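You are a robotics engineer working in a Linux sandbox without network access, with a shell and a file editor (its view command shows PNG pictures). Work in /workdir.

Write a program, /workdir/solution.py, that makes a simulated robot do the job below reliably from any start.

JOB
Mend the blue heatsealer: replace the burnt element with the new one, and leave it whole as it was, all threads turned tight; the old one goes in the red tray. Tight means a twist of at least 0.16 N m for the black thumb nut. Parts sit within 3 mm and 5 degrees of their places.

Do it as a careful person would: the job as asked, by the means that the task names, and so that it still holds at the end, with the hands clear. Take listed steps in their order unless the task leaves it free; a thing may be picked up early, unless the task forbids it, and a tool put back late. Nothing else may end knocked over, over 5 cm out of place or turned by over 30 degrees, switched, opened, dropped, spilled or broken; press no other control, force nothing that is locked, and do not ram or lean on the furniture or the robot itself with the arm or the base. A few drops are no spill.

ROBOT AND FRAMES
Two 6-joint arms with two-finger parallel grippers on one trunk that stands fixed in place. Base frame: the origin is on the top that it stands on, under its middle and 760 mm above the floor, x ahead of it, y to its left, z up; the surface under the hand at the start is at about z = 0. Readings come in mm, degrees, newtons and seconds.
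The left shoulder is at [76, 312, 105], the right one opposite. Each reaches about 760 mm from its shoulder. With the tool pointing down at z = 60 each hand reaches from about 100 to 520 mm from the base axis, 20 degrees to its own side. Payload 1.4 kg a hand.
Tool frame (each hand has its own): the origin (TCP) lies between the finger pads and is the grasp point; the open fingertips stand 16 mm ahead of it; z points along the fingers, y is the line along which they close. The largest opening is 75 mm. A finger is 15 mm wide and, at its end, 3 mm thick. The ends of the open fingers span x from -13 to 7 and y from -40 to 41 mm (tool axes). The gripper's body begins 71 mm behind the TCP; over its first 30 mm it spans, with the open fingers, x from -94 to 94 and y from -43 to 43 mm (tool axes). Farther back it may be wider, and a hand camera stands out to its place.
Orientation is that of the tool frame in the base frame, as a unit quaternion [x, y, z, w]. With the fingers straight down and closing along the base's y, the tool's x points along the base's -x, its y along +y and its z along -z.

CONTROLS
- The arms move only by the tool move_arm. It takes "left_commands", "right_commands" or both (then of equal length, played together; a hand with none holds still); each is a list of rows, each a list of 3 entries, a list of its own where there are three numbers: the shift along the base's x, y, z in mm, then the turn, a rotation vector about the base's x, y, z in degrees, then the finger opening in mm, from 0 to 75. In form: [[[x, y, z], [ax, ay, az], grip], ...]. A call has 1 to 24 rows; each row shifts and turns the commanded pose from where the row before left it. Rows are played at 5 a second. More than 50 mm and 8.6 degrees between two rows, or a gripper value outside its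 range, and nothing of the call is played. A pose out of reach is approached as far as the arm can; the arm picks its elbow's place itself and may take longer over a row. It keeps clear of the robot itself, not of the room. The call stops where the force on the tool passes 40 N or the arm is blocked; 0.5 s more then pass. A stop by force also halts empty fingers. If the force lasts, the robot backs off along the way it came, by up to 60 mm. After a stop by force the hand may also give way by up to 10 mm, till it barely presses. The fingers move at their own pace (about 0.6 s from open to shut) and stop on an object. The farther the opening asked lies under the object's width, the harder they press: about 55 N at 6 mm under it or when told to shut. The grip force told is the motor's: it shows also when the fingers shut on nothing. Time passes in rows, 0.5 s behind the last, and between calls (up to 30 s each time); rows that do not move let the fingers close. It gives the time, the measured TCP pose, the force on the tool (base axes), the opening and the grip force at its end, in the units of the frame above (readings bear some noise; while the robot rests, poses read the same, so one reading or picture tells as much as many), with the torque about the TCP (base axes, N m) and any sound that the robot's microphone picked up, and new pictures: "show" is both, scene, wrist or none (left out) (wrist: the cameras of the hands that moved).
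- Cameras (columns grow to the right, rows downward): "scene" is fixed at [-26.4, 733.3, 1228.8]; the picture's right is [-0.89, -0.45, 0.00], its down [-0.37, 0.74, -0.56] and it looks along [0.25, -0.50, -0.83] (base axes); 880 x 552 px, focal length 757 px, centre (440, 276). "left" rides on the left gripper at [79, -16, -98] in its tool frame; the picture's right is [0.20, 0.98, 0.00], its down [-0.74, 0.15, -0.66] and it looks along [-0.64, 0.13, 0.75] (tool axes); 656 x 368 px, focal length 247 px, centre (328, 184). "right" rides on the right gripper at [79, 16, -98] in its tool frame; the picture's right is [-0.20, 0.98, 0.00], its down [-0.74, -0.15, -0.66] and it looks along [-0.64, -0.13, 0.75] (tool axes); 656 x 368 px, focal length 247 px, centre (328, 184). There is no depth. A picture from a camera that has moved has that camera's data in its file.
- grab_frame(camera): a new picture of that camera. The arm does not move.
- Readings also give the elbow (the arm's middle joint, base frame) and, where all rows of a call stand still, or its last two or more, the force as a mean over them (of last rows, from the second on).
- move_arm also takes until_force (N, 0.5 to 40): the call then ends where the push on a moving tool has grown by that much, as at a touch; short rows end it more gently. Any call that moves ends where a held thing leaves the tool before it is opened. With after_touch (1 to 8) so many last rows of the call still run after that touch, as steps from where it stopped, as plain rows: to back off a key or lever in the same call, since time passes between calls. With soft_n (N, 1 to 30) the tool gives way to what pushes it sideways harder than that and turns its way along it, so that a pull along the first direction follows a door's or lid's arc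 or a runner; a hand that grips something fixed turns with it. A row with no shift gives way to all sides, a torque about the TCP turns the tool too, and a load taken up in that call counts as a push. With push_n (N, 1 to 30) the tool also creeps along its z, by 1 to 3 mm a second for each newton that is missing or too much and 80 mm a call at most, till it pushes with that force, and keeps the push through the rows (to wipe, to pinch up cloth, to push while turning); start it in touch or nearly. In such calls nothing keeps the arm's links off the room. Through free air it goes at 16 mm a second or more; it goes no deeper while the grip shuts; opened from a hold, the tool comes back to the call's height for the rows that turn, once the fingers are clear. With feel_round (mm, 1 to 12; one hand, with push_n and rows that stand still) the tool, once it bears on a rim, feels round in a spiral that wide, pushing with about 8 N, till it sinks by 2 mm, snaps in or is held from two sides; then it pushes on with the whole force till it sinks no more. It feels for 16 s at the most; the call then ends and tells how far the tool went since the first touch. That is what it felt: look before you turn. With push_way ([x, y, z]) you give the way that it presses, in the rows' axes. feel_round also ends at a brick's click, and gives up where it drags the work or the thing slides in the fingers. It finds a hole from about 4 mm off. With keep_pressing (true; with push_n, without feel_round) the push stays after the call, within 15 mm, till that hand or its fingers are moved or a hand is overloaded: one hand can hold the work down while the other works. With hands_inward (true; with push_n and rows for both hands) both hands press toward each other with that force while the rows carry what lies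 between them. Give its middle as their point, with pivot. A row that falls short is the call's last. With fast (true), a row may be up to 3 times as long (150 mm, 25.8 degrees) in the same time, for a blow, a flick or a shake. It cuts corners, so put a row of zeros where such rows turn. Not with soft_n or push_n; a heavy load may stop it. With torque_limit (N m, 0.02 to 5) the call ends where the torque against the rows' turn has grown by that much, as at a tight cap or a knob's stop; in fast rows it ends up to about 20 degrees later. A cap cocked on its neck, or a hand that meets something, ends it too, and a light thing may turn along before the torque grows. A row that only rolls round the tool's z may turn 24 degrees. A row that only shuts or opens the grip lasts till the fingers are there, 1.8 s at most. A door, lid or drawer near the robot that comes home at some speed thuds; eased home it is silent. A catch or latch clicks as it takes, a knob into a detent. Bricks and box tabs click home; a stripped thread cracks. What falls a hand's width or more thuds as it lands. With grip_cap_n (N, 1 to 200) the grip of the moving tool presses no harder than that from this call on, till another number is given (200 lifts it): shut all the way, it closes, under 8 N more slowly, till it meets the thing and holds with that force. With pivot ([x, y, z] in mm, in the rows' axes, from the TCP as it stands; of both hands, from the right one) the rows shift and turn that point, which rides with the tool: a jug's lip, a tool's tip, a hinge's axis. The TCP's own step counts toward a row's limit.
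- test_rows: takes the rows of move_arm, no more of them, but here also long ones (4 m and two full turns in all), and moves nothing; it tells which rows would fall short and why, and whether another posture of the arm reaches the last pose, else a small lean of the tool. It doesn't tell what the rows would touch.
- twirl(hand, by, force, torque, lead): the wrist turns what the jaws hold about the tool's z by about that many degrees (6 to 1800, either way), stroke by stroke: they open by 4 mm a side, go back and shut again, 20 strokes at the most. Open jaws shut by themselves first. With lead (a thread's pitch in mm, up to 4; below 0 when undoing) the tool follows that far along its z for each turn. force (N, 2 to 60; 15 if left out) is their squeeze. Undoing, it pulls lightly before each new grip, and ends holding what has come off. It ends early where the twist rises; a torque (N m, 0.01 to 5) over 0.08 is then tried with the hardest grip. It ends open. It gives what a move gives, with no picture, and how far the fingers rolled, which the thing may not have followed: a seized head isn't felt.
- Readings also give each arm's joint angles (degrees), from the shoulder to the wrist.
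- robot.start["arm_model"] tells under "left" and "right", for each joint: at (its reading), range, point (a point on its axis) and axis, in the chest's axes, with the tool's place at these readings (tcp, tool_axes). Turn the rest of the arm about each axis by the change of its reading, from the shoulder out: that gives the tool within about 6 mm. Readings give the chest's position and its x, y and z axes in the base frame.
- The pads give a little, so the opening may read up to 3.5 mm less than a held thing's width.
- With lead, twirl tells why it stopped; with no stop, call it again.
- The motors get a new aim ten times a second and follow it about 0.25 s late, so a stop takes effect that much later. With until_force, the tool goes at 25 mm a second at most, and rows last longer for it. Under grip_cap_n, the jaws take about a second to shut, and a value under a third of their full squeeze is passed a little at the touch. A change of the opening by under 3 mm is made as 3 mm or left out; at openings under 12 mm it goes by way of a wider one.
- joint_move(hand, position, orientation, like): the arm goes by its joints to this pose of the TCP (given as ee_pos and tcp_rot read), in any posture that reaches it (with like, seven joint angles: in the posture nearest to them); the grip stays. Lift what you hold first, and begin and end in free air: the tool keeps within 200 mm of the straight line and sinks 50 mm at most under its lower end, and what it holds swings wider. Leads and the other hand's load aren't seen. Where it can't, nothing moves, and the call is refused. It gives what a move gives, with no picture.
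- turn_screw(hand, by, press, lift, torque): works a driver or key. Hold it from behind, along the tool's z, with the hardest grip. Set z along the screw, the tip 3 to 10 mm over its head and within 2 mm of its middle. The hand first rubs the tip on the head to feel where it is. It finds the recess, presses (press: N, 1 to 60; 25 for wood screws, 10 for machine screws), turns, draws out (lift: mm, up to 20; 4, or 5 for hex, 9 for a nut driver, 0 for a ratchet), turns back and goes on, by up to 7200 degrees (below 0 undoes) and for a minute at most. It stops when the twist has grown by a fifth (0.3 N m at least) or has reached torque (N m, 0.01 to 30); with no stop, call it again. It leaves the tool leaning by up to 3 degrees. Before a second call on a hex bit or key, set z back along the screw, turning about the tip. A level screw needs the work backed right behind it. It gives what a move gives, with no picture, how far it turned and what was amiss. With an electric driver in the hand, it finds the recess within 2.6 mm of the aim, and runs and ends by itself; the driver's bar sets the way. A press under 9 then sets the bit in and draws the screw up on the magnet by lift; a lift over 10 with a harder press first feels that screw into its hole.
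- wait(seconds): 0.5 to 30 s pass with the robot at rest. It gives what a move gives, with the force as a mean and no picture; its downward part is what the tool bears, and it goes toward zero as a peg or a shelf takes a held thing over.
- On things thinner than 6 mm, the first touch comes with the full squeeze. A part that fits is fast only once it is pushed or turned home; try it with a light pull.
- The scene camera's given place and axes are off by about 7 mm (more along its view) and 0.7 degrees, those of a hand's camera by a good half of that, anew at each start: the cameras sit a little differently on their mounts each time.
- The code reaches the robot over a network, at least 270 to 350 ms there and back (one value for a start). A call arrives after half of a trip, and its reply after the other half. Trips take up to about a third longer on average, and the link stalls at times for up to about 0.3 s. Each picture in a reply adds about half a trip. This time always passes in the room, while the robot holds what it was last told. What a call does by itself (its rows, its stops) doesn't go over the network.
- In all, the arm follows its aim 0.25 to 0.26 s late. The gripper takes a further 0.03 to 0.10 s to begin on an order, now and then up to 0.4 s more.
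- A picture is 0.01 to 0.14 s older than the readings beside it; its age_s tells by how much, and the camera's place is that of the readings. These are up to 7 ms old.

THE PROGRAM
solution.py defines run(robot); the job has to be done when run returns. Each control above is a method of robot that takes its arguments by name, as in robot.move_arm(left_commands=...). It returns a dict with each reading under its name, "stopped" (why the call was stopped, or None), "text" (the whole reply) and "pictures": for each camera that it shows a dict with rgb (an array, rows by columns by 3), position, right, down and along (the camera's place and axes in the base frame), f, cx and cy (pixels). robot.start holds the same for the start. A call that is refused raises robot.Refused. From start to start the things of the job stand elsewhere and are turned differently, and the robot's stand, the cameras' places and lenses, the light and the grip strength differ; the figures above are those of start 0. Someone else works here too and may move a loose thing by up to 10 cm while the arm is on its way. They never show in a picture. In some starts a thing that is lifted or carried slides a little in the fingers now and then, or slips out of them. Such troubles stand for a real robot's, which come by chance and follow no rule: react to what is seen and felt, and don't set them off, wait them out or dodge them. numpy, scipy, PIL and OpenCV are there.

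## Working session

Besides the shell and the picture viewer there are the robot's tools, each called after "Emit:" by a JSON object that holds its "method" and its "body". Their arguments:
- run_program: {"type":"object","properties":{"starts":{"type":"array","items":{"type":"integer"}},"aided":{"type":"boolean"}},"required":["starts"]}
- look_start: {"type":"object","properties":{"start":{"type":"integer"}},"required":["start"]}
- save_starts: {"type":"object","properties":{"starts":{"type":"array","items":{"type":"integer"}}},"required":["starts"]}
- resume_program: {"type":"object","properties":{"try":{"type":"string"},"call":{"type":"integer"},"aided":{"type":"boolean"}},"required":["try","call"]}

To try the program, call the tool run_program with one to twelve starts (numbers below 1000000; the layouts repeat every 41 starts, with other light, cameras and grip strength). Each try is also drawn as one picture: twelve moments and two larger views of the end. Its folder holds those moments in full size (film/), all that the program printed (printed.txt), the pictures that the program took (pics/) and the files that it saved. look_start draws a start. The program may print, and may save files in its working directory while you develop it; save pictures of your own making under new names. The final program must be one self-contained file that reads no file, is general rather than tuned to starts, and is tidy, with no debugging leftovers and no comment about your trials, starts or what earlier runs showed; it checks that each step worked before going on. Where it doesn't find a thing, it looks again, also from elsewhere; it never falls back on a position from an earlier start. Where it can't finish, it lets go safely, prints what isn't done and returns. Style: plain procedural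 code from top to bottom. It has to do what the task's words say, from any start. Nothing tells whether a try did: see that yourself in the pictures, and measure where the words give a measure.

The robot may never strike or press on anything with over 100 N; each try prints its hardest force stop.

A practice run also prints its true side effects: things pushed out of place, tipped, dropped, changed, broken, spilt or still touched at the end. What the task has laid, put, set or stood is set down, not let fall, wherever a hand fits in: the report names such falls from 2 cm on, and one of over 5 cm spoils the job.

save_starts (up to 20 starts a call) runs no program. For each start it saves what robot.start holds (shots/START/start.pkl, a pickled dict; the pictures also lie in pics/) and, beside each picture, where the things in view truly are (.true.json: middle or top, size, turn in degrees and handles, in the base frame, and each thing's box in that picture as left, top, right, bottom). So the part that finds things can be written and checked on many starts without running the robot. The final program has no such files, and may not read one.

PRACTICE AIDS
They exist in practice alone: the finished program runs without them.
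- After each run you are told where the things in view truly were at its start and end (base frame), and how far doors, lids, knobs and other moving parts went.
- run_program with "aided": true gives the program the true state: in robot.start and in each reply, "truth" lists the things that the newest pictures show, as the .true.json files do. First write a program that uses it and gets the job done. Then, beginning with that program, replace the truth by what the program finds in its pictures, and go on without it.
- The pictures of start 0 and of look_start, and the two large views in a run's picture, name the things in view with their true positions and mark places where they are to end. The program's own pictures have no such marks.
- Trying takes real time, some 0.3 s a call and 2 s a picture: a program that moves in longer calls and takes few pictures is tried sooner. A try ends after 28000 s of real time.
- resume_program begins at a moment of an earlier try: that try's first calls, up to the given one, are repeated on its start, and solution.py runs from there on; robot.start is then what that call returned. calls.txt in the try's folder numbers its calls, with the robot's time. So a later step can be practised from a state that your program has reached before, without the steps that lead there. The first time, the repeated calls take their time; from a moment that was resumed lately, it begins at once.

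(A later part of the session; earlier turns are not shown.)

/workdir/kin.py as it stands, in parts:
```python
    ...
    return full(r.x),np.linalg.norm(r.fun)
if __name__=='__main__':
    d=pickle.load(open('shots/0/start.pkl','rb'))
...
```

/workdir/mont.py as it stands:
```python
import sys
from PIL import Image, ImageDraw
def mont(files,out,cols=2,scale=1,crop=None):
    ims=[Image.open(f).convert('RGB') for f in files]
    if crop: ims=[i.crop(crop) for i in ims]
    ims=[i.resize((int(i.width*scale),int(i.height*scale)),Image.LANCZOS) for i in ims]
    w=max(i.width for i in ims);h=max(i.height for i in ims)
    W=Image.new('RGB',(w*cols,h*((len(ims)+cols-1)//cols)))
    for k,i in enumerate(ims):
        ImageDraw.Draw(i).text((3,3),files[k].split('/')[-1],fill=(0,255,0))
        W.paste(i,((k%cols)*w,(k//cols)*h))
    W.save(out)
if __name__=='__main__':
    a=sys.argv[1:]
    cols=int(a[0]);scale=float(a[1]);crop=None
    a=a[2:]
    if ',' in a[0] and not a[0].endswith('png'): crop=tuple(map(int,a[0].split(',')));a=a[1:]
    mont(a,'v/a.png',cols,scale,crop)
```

Emit:
{"method": "run_program", "body": {"starts": [8,9], "aided": true}}

```text
start 8: the program ran to its end; ended at 70 s after 61 calls; force stops 0; side effects: none; picture: runs/004_start8/film.png
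truly, at the start (base frame, mm): element middle [210.0, -230.0, 18.0], turned -90.0 degrees; brown element cover middle [350.0, -62.0, 65.0], turned -90.0 degrees; clamp frame middle [350.0, -62.0, 68.0], turned -90.0 degrees; black thumb nut middle [350.0, 52.0, 73.0], turned -90.0 degrees; black thumb nut middle [350.0, -176.0, 73.0], turned -90.0 degrees; burnt element middle [350.0, -62.0, 64.0], turned -90.0 degrees; scrap tray top [390.0, -370.0, 4.0], turned 0.0 degrees; red tray middle [390.0, -370.0, 11.0], turned 0.0 degrees; leaflet middle [542.0, -80.0, 133.0], turned -97.0 degrees; blue heatsealer middle [344.0, 54.0, 167.0], turned -90.0 degrees; bead basin middle [726.0, 306.0, 36.0], turned -84.0 degrees; bag of mixed beads middle [726.0, 306.0, 20.0], turned 90.0 degrees; bag of mixed beads middle [737.0, 324.0, 55.0], turned 140.0 degrees; cream flask middle [722.0, 472.0, 73.0], turned 90.0 degrees; filled white mailer middle [377.0, 741.0, 23.0], turned 90.0 degrees
truly, at the end (base frame, mm): element middle [210.0, -230.0, 18.0], turned -90.0 degrees; brown element cover middle [350.0, -62.0, 65.0], turned -90.0 degrees; clamp frame middle [350.0, -62.0, 68.0], turned -90.0 degrees; black thumb nut middle [350.0, 52.0, 73.0], turned -90.0 degrees; black thumb nut middle [350.0, -176.0, 73.0], turned -90.0 degrees; burnt element middle [350.0, -62.0, 64.0], turned -90.0 degrees; scrap tray top [390.0, -370.0, 4.0], turned 0.0 degrees; blue heatsealer middle [344.0, 54.0, 167.0], turned -90.0 degrees; leaflet middle [542.0, -80.0, 133.0], turned -97.0 degrees; red tray middle [390.0, -370.0, 11.0], turned 0.0 degrees; bead basin middle [726.0, 306.0, 36.0], turned -84.0 degrees; bag of mixed beads middle [726.0, 306.0, 20.0], turned 90.0 degrees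; bag of mixed beads middle [737.0, 324.0, 55.0], turned 140.0 degrees; cream flask middle [722.0, 472.0, 73.0], turned 90.0 degrees; filled white mailer middle [377.0, 741.0, 23.0], turned 90.0 degrees
.29 -0.14  0.48] [0.0, 0.1, -0.5] 44.9 None  10.3
right to [ 250. -420.   60.] err [ 0.8 -0.4  2.1] [-0.29 -0.14  0.48] [0.1, -0.1, 0.1] 30.0 None  13.3
right to [ 250. -420.   60.] err [ 0.7 -0.1  1.6] [-0.11  0.04  0.48] [0.1, -0.4, 0.7] 14.9 None  16.2
right to [ 250. -420.   60.] err [ 0.8 -0.2  1.7] [-0.15 -0.07  0.38] [0.1, -0.3, -0.8] 0.0 None  19.2
right to [ 250. -300.  150.] err [-0.6 -0.2 -4.6] [ 0.23  0.8  -0.57] [-0.6, -0.4, -0.4] 74.8 None  22.8
right to [ 330. -176.  125.] err [-3.2 -0.8  0.3] [0.46 0.23 0.23] [-1.3, -0.5, -1.2] 74.8 None  24.4
right to [ 330. -176.  100.] err [1.1 1.3 5.1] [ 0.8  -0.57  0.23] [0.1, 0.0, 1.1] 74.8 None  26.2
right to [ 350. -176.  100.] err [-0.8 -1.3  0.8] [ 0.11  0.04 -0.69] [-0.8, -0.2, -0.9] 74.8 None  28.9
right to [ 350. -176.  100.] err [ 0.5 -0.8 -1.8] [-0.24  0.57 -0.65] [-0.5, 0.4, 0.0] 74.8 None  31.6
right to [ 350. -122.  100.] err [-0.5 -2.6  0.2] [ 0.24 -0.08  0.  ] [-2.2, -0.2, -0.1] 74.8 None  33.4
right to [350. -92. 100.] err [-0.7 -2.3  0.3] [ 0.4  -0.08  0.08] [-1.8, -1.3, -0.5] 74.8 None  35.1
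right to [350. -62. 100.] err [-0.5 -2.5  0.8] [ 0.4  -0.08  0.08] [-1.1, -1.2, -0.7] 74.8 None  36.8
right to [350. -22. 100.] err [ 0.1 -4.6  1.4] [-0.3  -0.33  0.23] [-0.9, -0.9, -0.6] 74.8 None  38.5
right to [350.  28. 110.] err [-1.5 -5.8  0. ] [-0.7  -0.19  0.22] [-0.6, -0.8, -0.4] 74.8 None  40.4
right to [350.  28. 130.] err [ 1.4 -0.6 -3.7] [-0.49  0.59  0.34] [1.5, 1.7, 0.5] 74.8 None  43.1
right to [350.  -2. 110.] err [-1.4  3.   2.8] [ 0.35 -0.06  0.86] [-0.8, 0.6, 0.6] 74.8 None  45.8
right to [350. -62. 110.] err [ 2.3  3.6 -3.4] [-0.45 -0.39 -0.25] [0.3, 0.2, 1.6] 74.8 None  47.7
right to [370. -62. 100.] err [-1.3  3.3 -2.2] [-0.1   0.71 -0.12] [0.7, 0.7, -0.6] 74.8 None  49.4
right to [330. -62. 100.] err [ 0.7 -0.8 -1.4] [-0.22  0.57 -0.06] [0.1, 0.8, 0.5] 74.8 None  51.5
right to [ 330. -142.  100.] err [0.2 0.7 0.7] [-0.6  -0.02 -0.4 ] [1.5, 1.3, 1.3] 74.8 None  53.3
right to [ 360. -142.  100.] err [-2.  -0.7  0.6] [-0.31 -0.41  0.66] [-0.6, -0.5, -0.3] 74.8 None  55.8
right to [ 350. -142.  110.] err [ 1.8 -0.6 -1.8] [-0.21  0.1  -1.03] [1.4, -0.1, 0.1] 74.8 None  61.1
right to [ 350. -102.  140.] err [ 0.3 -2.3  0.3] [-0.27 -0.5   0.12] [-0.7, -0.6, -0.9] 74.8 None  63.8
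right to [ 300. -102.  160.] err [ 1.8  0.1 -2.3] [0.12 0.48 0.14] [0.3, -0.3, -0.3] 74.8 None  66.6
right to [ 300. -102.  160.] err [ 0.3  2.6 -2.7] [-0.04  0.48  0.46] [-0.8, 0.3, -0.7] 74.8 None  69.4

start 9: the program ran to its end; ended at 68 s after 61 calls; force stops 0; side effects: none; picture: runs/004_start9/film.png
truly, at the start (base frame, mm): element middle [210.0, -230.0, 18.0], turned -90.0 degrees; brown element cover middle [350.0, -62.0, 65.0], turned -90.0 degrees; clamp frame middle [350.0, -62.0, 68.0], turned -90.0 degrees; black thumb nut middle [350.0, 52.0, 73.0], turned -90.0 degrees; black thumb nut middle [350.0, -176.0, 73.0], turned -90.0 degrees; burnt element middle [350.0, -62.0, 64.0], turned -90.0 degrees; scrap tray top [390.0, -370.0, 4.0], turned 0.0 degrees; red tray middle [390.0, -370.0, 11.0], turned 0.0 degrees; leaflet middle [647.0, -144.0, 133.0], turned -93.0 degrees; blue heatsealer middle [344.0, 54.0, 167.0], turned -90.0 degrees; bead basin middle [726.0, 306.0, 36.0], turned -84.0 degrees; bag of mixed beads middle [726.0, 306.0, 20.0], turned 90.0 degrees; bag of mixed beads middle [737.0, 324.0, 55.0], turned 140.0 degrees; cream flask middle [722.0, 472.0, 73.0], turned 90.0 degrees
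truly, at the end (base frame, mm): element middle [210.0, -230.0, 18.0], turned -90.0 degrees; brown element cover middle [350.0, -62.0, 65.0], turned -90.0 degrees; clamp frame middle [350.0, -62.0, 68.0], turned -90.0 degrees; black thumb nut middle [350.0, 52.0, 73.0], turned -90.0 degrees; black thumb nut middle [350.0, -176.0, 73.0], turned -90.0 degrees; burnt element middle [350.0, -62.0, 64.0], turned -90.0 degrees; scrap tray top [390.0, -370.0, 4.0], turned 0.0 degrees; blue heatsealer middle [344.0, 54.0, 167.0], turned -90.0 degrees; red tray middle [390.0, -370.0, 11.0], turned 0.0 degrees; bead basin middle [726.0, 306.0, 36.0], turned -84.0 degrees; leaflet middle [647.0, -144.0, 133.0], turned -93.0 degrees; bag of mixed beads middle [726.0, 306.0, 20.0], turned 90.0 degrees; bag of mixed beads middle [737.0, 324.0, 55.0], turned 140.0 degrees; cream flask middle [722.0, 472.0, 73.0], turned 90.0 degrees
 [-0.37 -0.35  0.74] [-0.1, 0.2, 1.3] 44.9 None  10.2
right to [ 250. -420.   60.] err [ 1.2 -2.5  1. ] [-0.37 -0.35  0.59] [0.8, 0.6, 0.3] 30.0 None  13.0
right to [ 250. -420.   60.] err [ 1.1 -2.5  0.9] [-0.33 -0.24  0.59] [-0.5, 0.8, -0.3] 14.9 None  15.9
right to [ 250. -420.   60.] err [ 0.9 -2.5  0.8] [-0.33 -0.24  0.59] [-0.1, -0.2, -0.1] 0.0 None  18.7
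right to [ 250. -300.  150.] err [ 1.  -2.5 -7.5] [ 0.23  0.92 -1.03] [-0.7, 0.1, -1.0] 74.9 None  22.1
right to [ 330. -176.  125.] err [-4.9 -3.6  0.4] [0.46 0.46 0.  ] [-1.3, -0.2, -0.8] 74.9 None  23.8
right to [ 330. -176.  100.] err [-1.5 -1.   4.8] [ 0.8  -0.34  0.  ] [0.3, 0.0, -0.4] 74.9 None  25.4
right to [ 350. -176.  100.] err [-1.6 -1.1  1.3] [ 0.19 -0.17 -0.84] [0.3, -0.4, -0.5] 74.9 None  28.2
right to [ 350. -176.  100.] err [ 0.9 -1.  -1.3] [-0.08  0.73 -0.65] [0.7, 1.4, 0.1] 74.9 None  30.8
right to [ 350. -122.  100.] err [-0.9 -2.5  2.5] [0.41 0.08 0.  ] [-0.8, -1.5, -1.2] 74.9 None  32.5
right to [350. -92. 100.] err [-2.2 -4.2  2.7] [ 0.49 -0.    0.  ] [-1.3, -1.2, -1.4] 74.9 None  34.1
right to [350. -62. 100.] err [-1.6 -3.   3.9] [0.49 0.16 0.  ] [-0.6, -1.6, -0.9] 74.9 None  35.7
right to [350. -22. 100.] err [-3.4 -4.   4.6] [-0.22 -0.24 -0.09] [-0.3, -0.6, -0.4] 74.9 None  37.4
right to [350.  28. 110.] err [-2.2 -3.8  1.6] [-0.45 -0.08 -0.01] [-2.0, -1.2, -0.2] 74.9 None  39.1
right to [350.  28. 130.] err [ 1.1  1.4 -5.5] [-0.47  0.59  0.24] [1.9, 2.1, 1.3] 74.9 None  41.7
right to [350.  -2. 110.] err [-1.3  2.9  3.3] [ 0.46 -0.06  0.87] [-0.8, -0.8, 0.0] 74.9 None  44.3
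right to [350. -62. 110.] err [ 2.8  2.4 -3. ] [-0.34 -0.27 -0.13] [0.0, 0.9, -0.4] 74.9 None  46.1
right to [370. -62. 100.] err [-1.4  3.1 -1.4] [-0.2   0.48 -0.36] [0.5, 0.8, 0.7] 74.9 None  47.7
right to [330. -62. 100.] err [ 0.2 -0.7 -0.3] [-0.3   0.68 -0.2 ] [1.9, 1.2, 0.4] 74.9 None  49.8
right to [ 330. -142.  100.] err [-2.5  3.4  0.3] [-0.33  0.2  -0.09] [1.2, 1.5, 0.3] 74.9 None  51.5
right to [ 360. -142.  100.] err [-1.1 -1.4  0.6] [-0.35 -0.64  0.77] [-2.4, 0.2, -0.1] 74.9 None  53.9
right to [ 350. -142.  110.] err [ 1.5 -0.3 -2.5] [-0.27  0.51 -0.82] [0.7, 0.5, 0.5] 74.9 None  59.1
right to [ 350. -102.  140.] err [-0.5 -2.2 -0.1] [-0.18 -0.42  0.21] [-1.2, -0.7, -1.3] 74.9 None  61.7
right to [ 300. -102.  160.] err [ 2.2  2.  -0.7] [ 0.17  0.39 -0.02] [1.9, 0.5, 0.4] 74.9 None  64.5
right to [ 300. -102.  160.] err [ 1.3  3.4 -2.1] [0.06 0.13 0.58] [0.1, -0.4, -0.6] 74.9 None  67.3
```

```bash
cd /workdir; ls runs/004_start8/pics/*right.png | wc -l; python3 mont.py 4 0.72 $(ls runs/004_start8/pics/*right.png | sed -n '2p;5p;7,27p' | head -24)
```

```text
27
```

View /workdir/v/a.png

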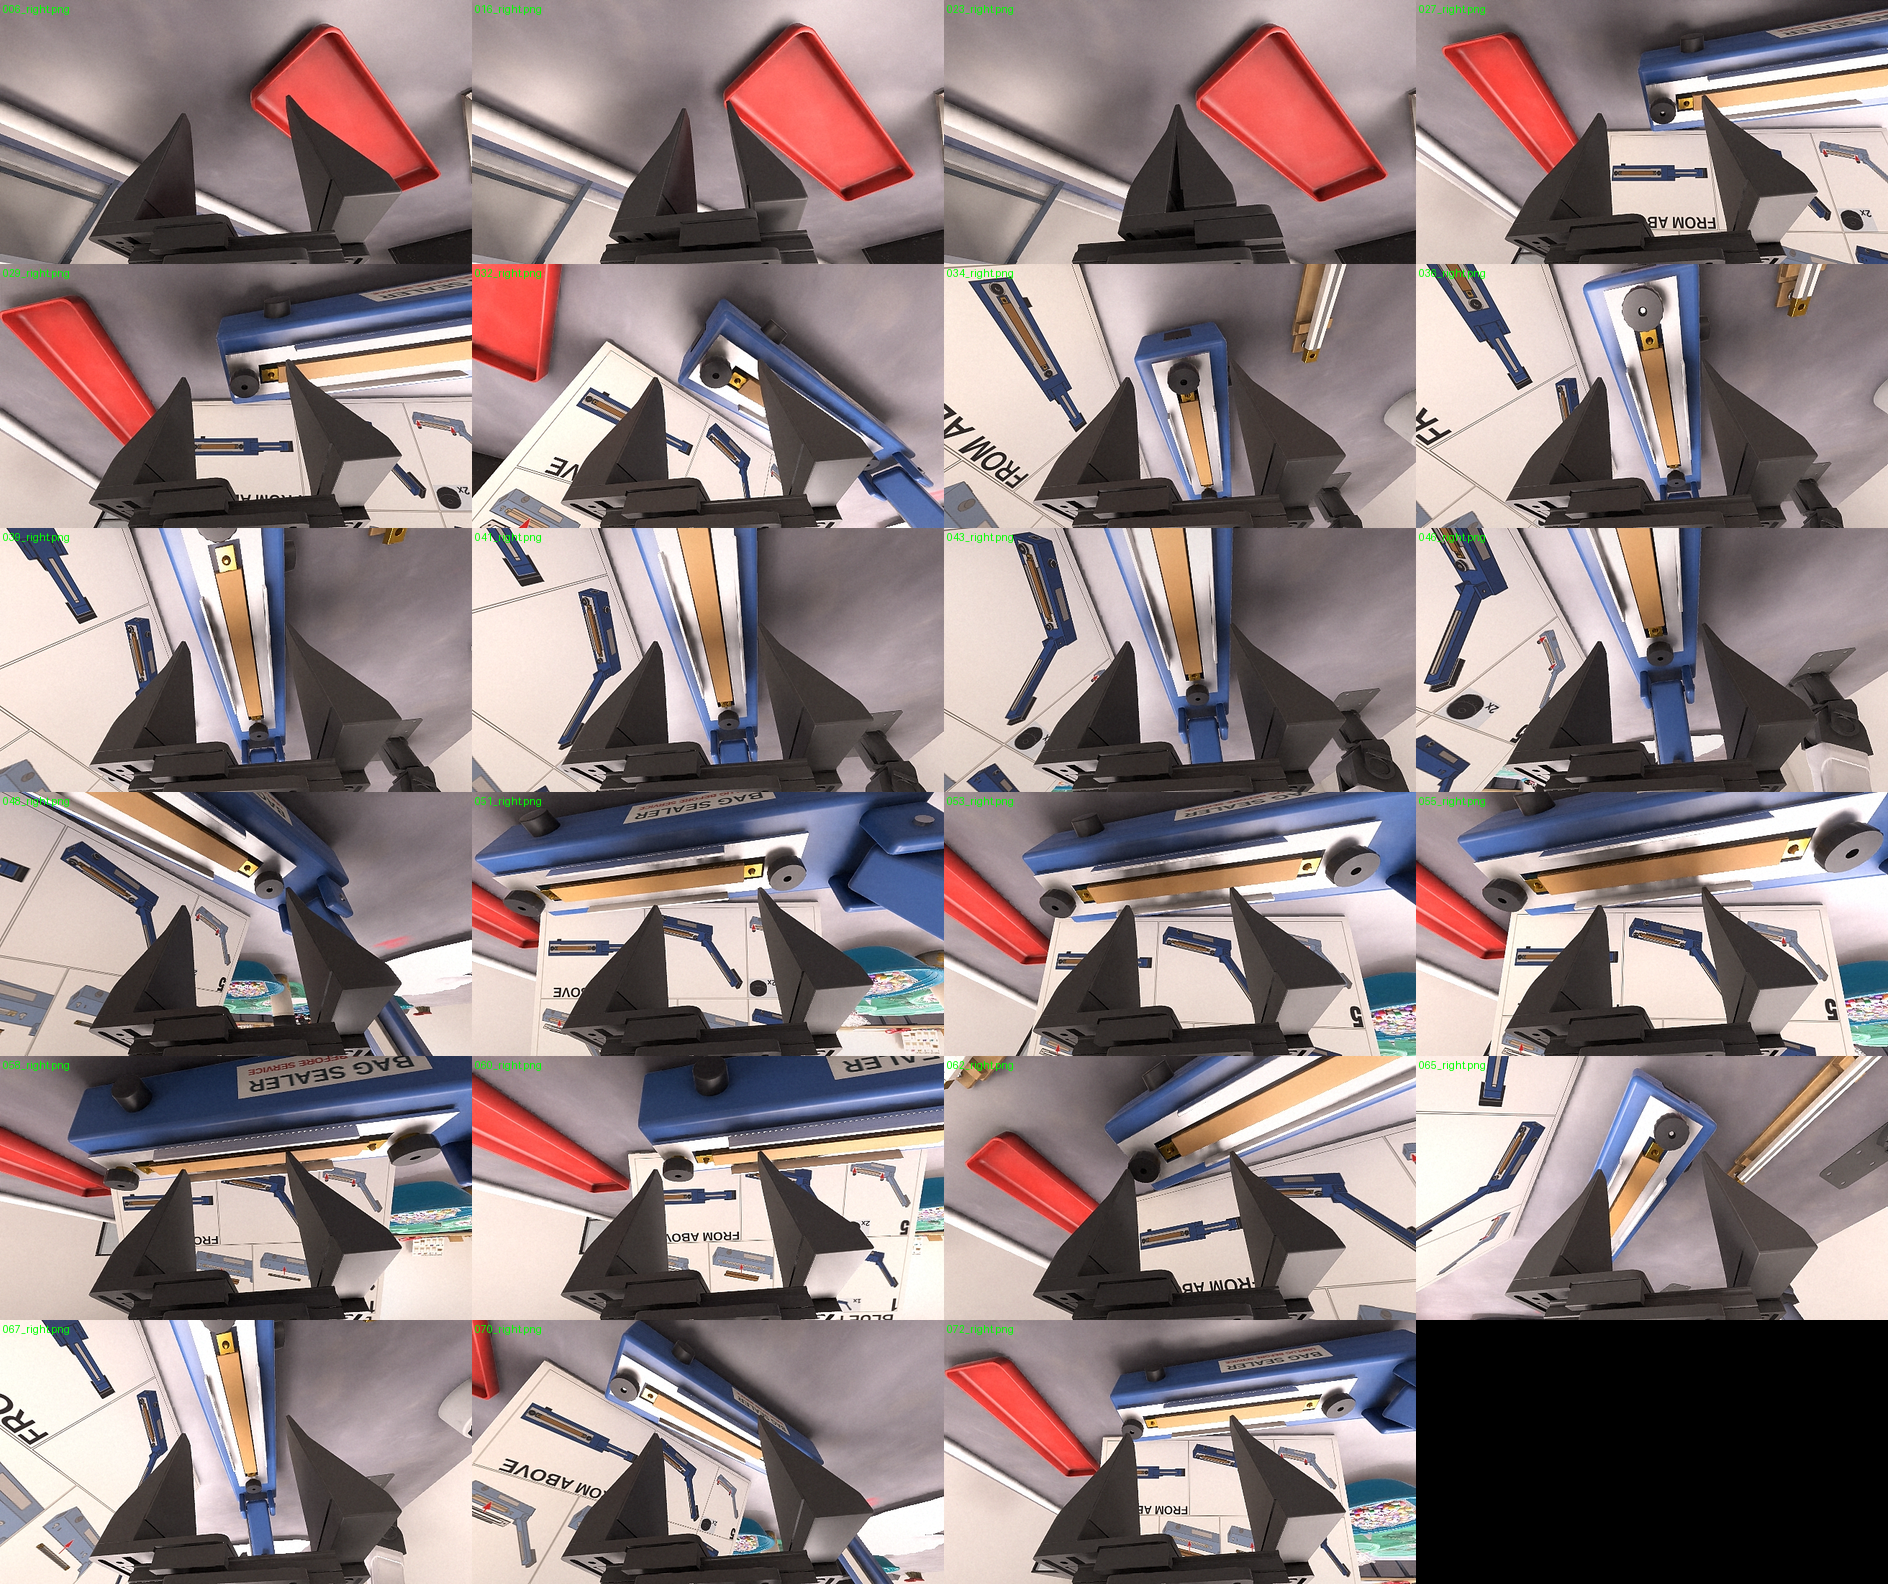

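```bash
cd /workdir; cat > zoom.py <<'E'
import sys,cv2,numpy as np
def zoom(img,x0,y0,x1,y1,s,grid=10):
    c=cv2.resize(img[y0:y1,x0:x1],None,fx=s,fy=s,interpolation=cv2.INTER_CUBIC)
    if grid:
        for x in range((x0//grid+1)*grid,x1,grid):
            X=int((x-x0)*s); cv2.line(c,(X,0),(X,6),(0,255,0),1)
            if x%(2*grid)==0: cv2.putText(c,str(x),(X-12,18),0,0.4,(0,255,0),1)
        for y in range((y0//grid+1)*grid,y1,grid):
            Y=int((y-y0)*s); cv2.line(c,(0,Y),(6,Y),(0,255,0),1)
            if y%(2*grid)==0: cv2.putText(c,str(y),(8,Y+4),0,0.4,(0,255,0),1)
    return c
def tile(ims,cols):
    w=max(i.shape[1] for i in ims);h=max(i.shape[0] for i in ims)
    W=np.zeros((h*((len(ims)+cols-1)//cols),w*cols,3),np.uint8)
    for k,i in enumerate(ims): W[(k//cols)*h:(k//cols)*h+i.shape[0],(k%cols)*w:(k%cols)*w+i.shape[1]]=i
    return W
if __name__=='__main__':
    a=sys.argv[1:];cols=int(a[0]);s=float(a[1]);ims=[]
    for t in a[2:]:
        f,b=t.split(':');ims.append(zoom(cv2.imread(f),*map(int,b.split(',')),s))
    cv2.imwrite('v/a.png',tile(ims,cols))
E
P=runs/004_start8/pics; python3 zoom.py 2 5 $P/036_right.png:225,0,405,160 $P/056_right.png:470,10,650,170 $P/058_right.png:470,50,650,210 $P/060_right.png:220,50,400,210
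```

```text
[ WARN:0@0.016] global loadsave.cpp:275 findDecoder imread_('runs/004_start8/pics/056_right.png'): can't open/read file: check file path/integrity
Traceback (most recent call last):
  File "/workdir/zoom.py", line 20, in <module>
    f,b=t.split(':');ims.append(zoom(cv2.imread(f),*map(int,b.split(',')),s))
                                ~~~~^^^^^^^^^^^^^^^^^^^^^^^^^^^^^^^^^^^^^^^^
  File "/workdir/zoom.py", line 3, in zoom
    c=cv2.resize(img[y0:y1,x0:x1],None,fx=s,fy=s,interpolation=cv2.INTER_CUBIC)
                 ~~~^^^^^^^^^^^^^
TypeError: 'NoneType' object is not subscriptable
```

View /workdir/v/a.png

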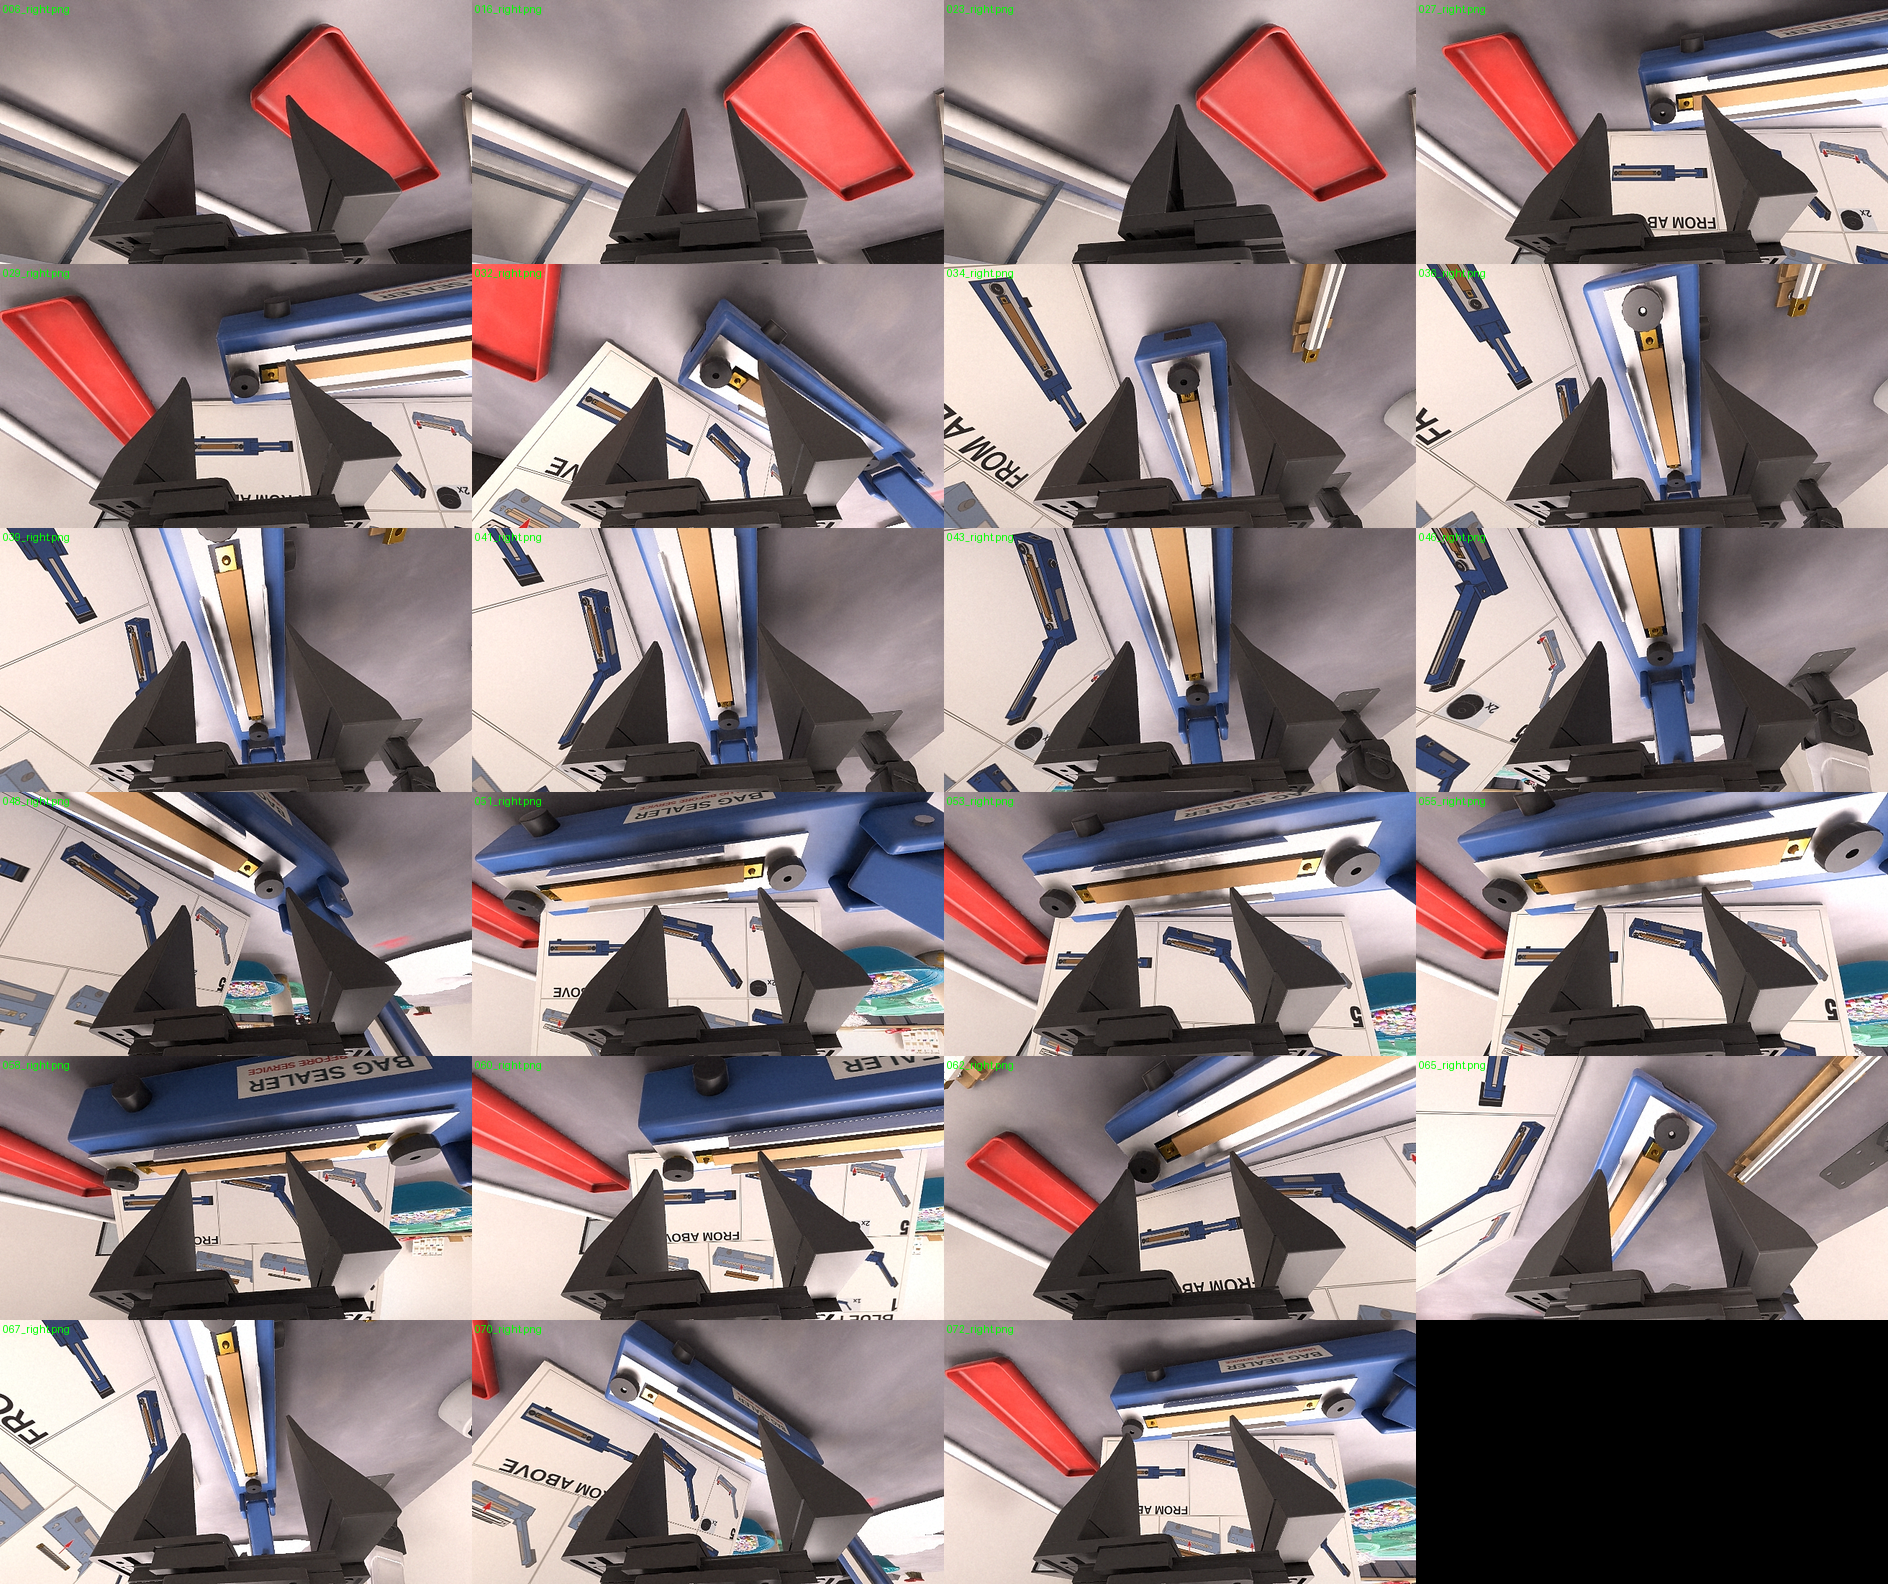

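```bash
cd /workdir; rm v/a.png; P=runs/004_start8/pics; ls $P/*right.png | xargs -n1 basename | tr '\n' ' '; python3 zoom.py 2 5 $P/036_right.png:225,0,405,160 $P/055_right.png:470,10,650,170 $P/058_right.png:470,50,650,210 $P/060_right.png:220,50,400,210
```

```text
000_right.png 006_right.png 009_right.png 013_right.png 016_right.png 020_right.png 023_right.png 027_right.png 029_right.png 032_right.png 034_right.png 036_right.png 039_right.png 041_right.png 043_right.png 046_right.png 048_right.png 051_right.png 053_right.png 055_right.png 058_right.png 060_right.png 062_right.png 065_right.png 067_right.png 070_right.png 072_right.png 
```

View /workdir/v/a.png

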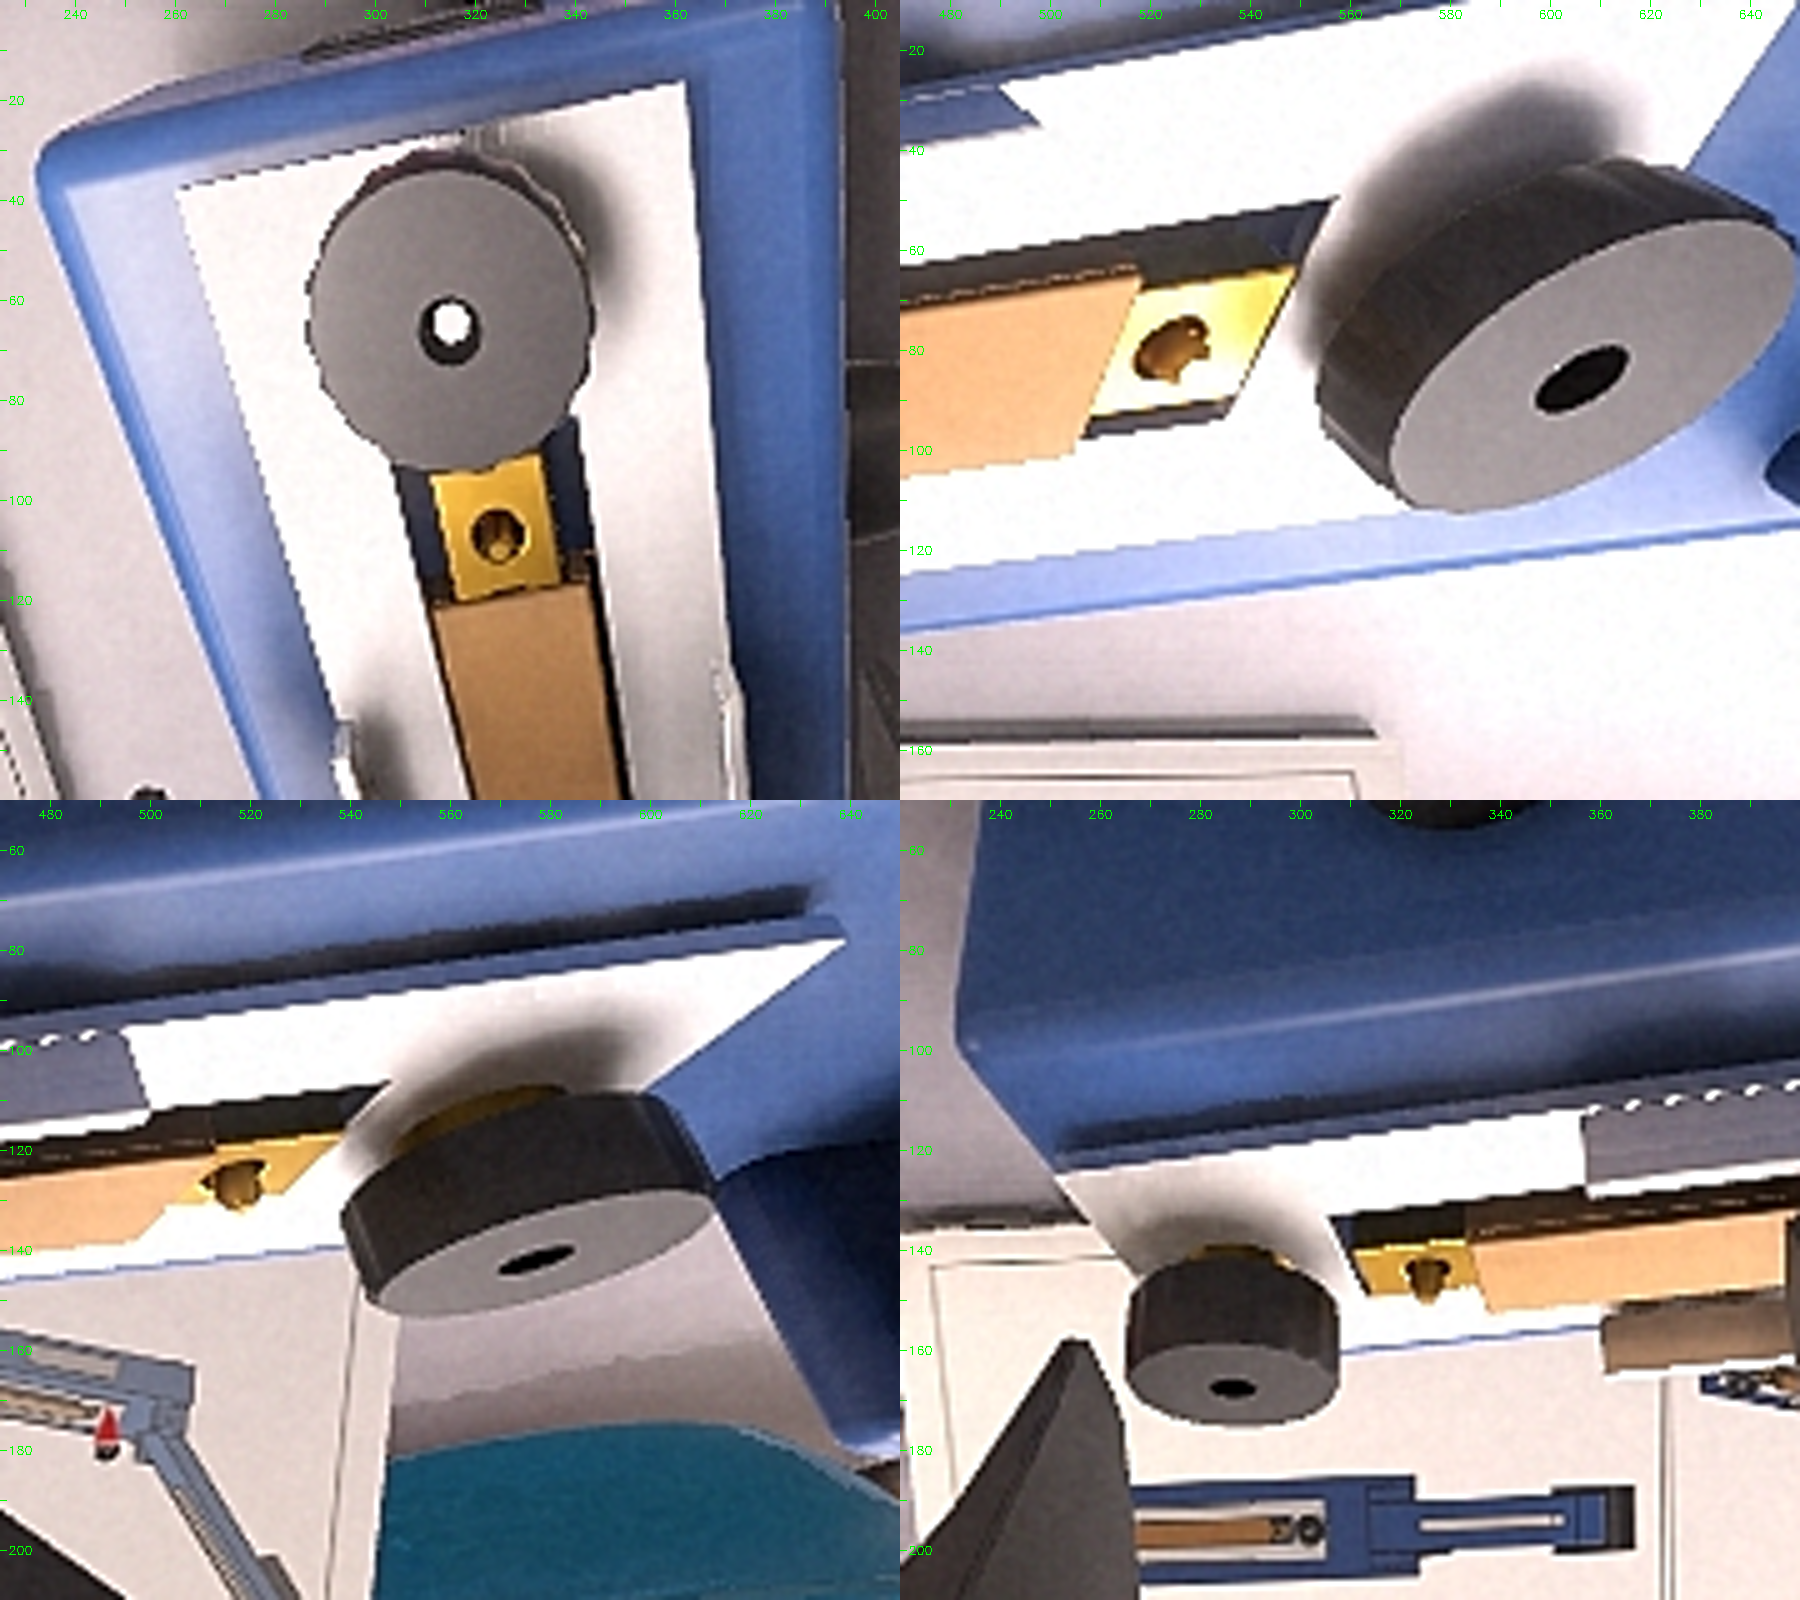

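```bash
cd /workdir; python3 - <<'E'
import cv2,numpy as np
from zoom import *
P='runs/004_start8/pics/'
g=lambda f:(255*(cv2.imread(P+f)/255.)**0.6).astype(np.uint8)
a=zoom(g('006_right.png'),110,120,580,368,4)
b=tile([zoom(g('016_right.png'),190,120,480,368,3.2),zoom(g('023_right.png'),200,120,490,368,3.2)],2)
cv2.imwrite('v/a.png',np.vstack([a[:,:b.shape[1]],b]))
E
```

```text
(no output)
```

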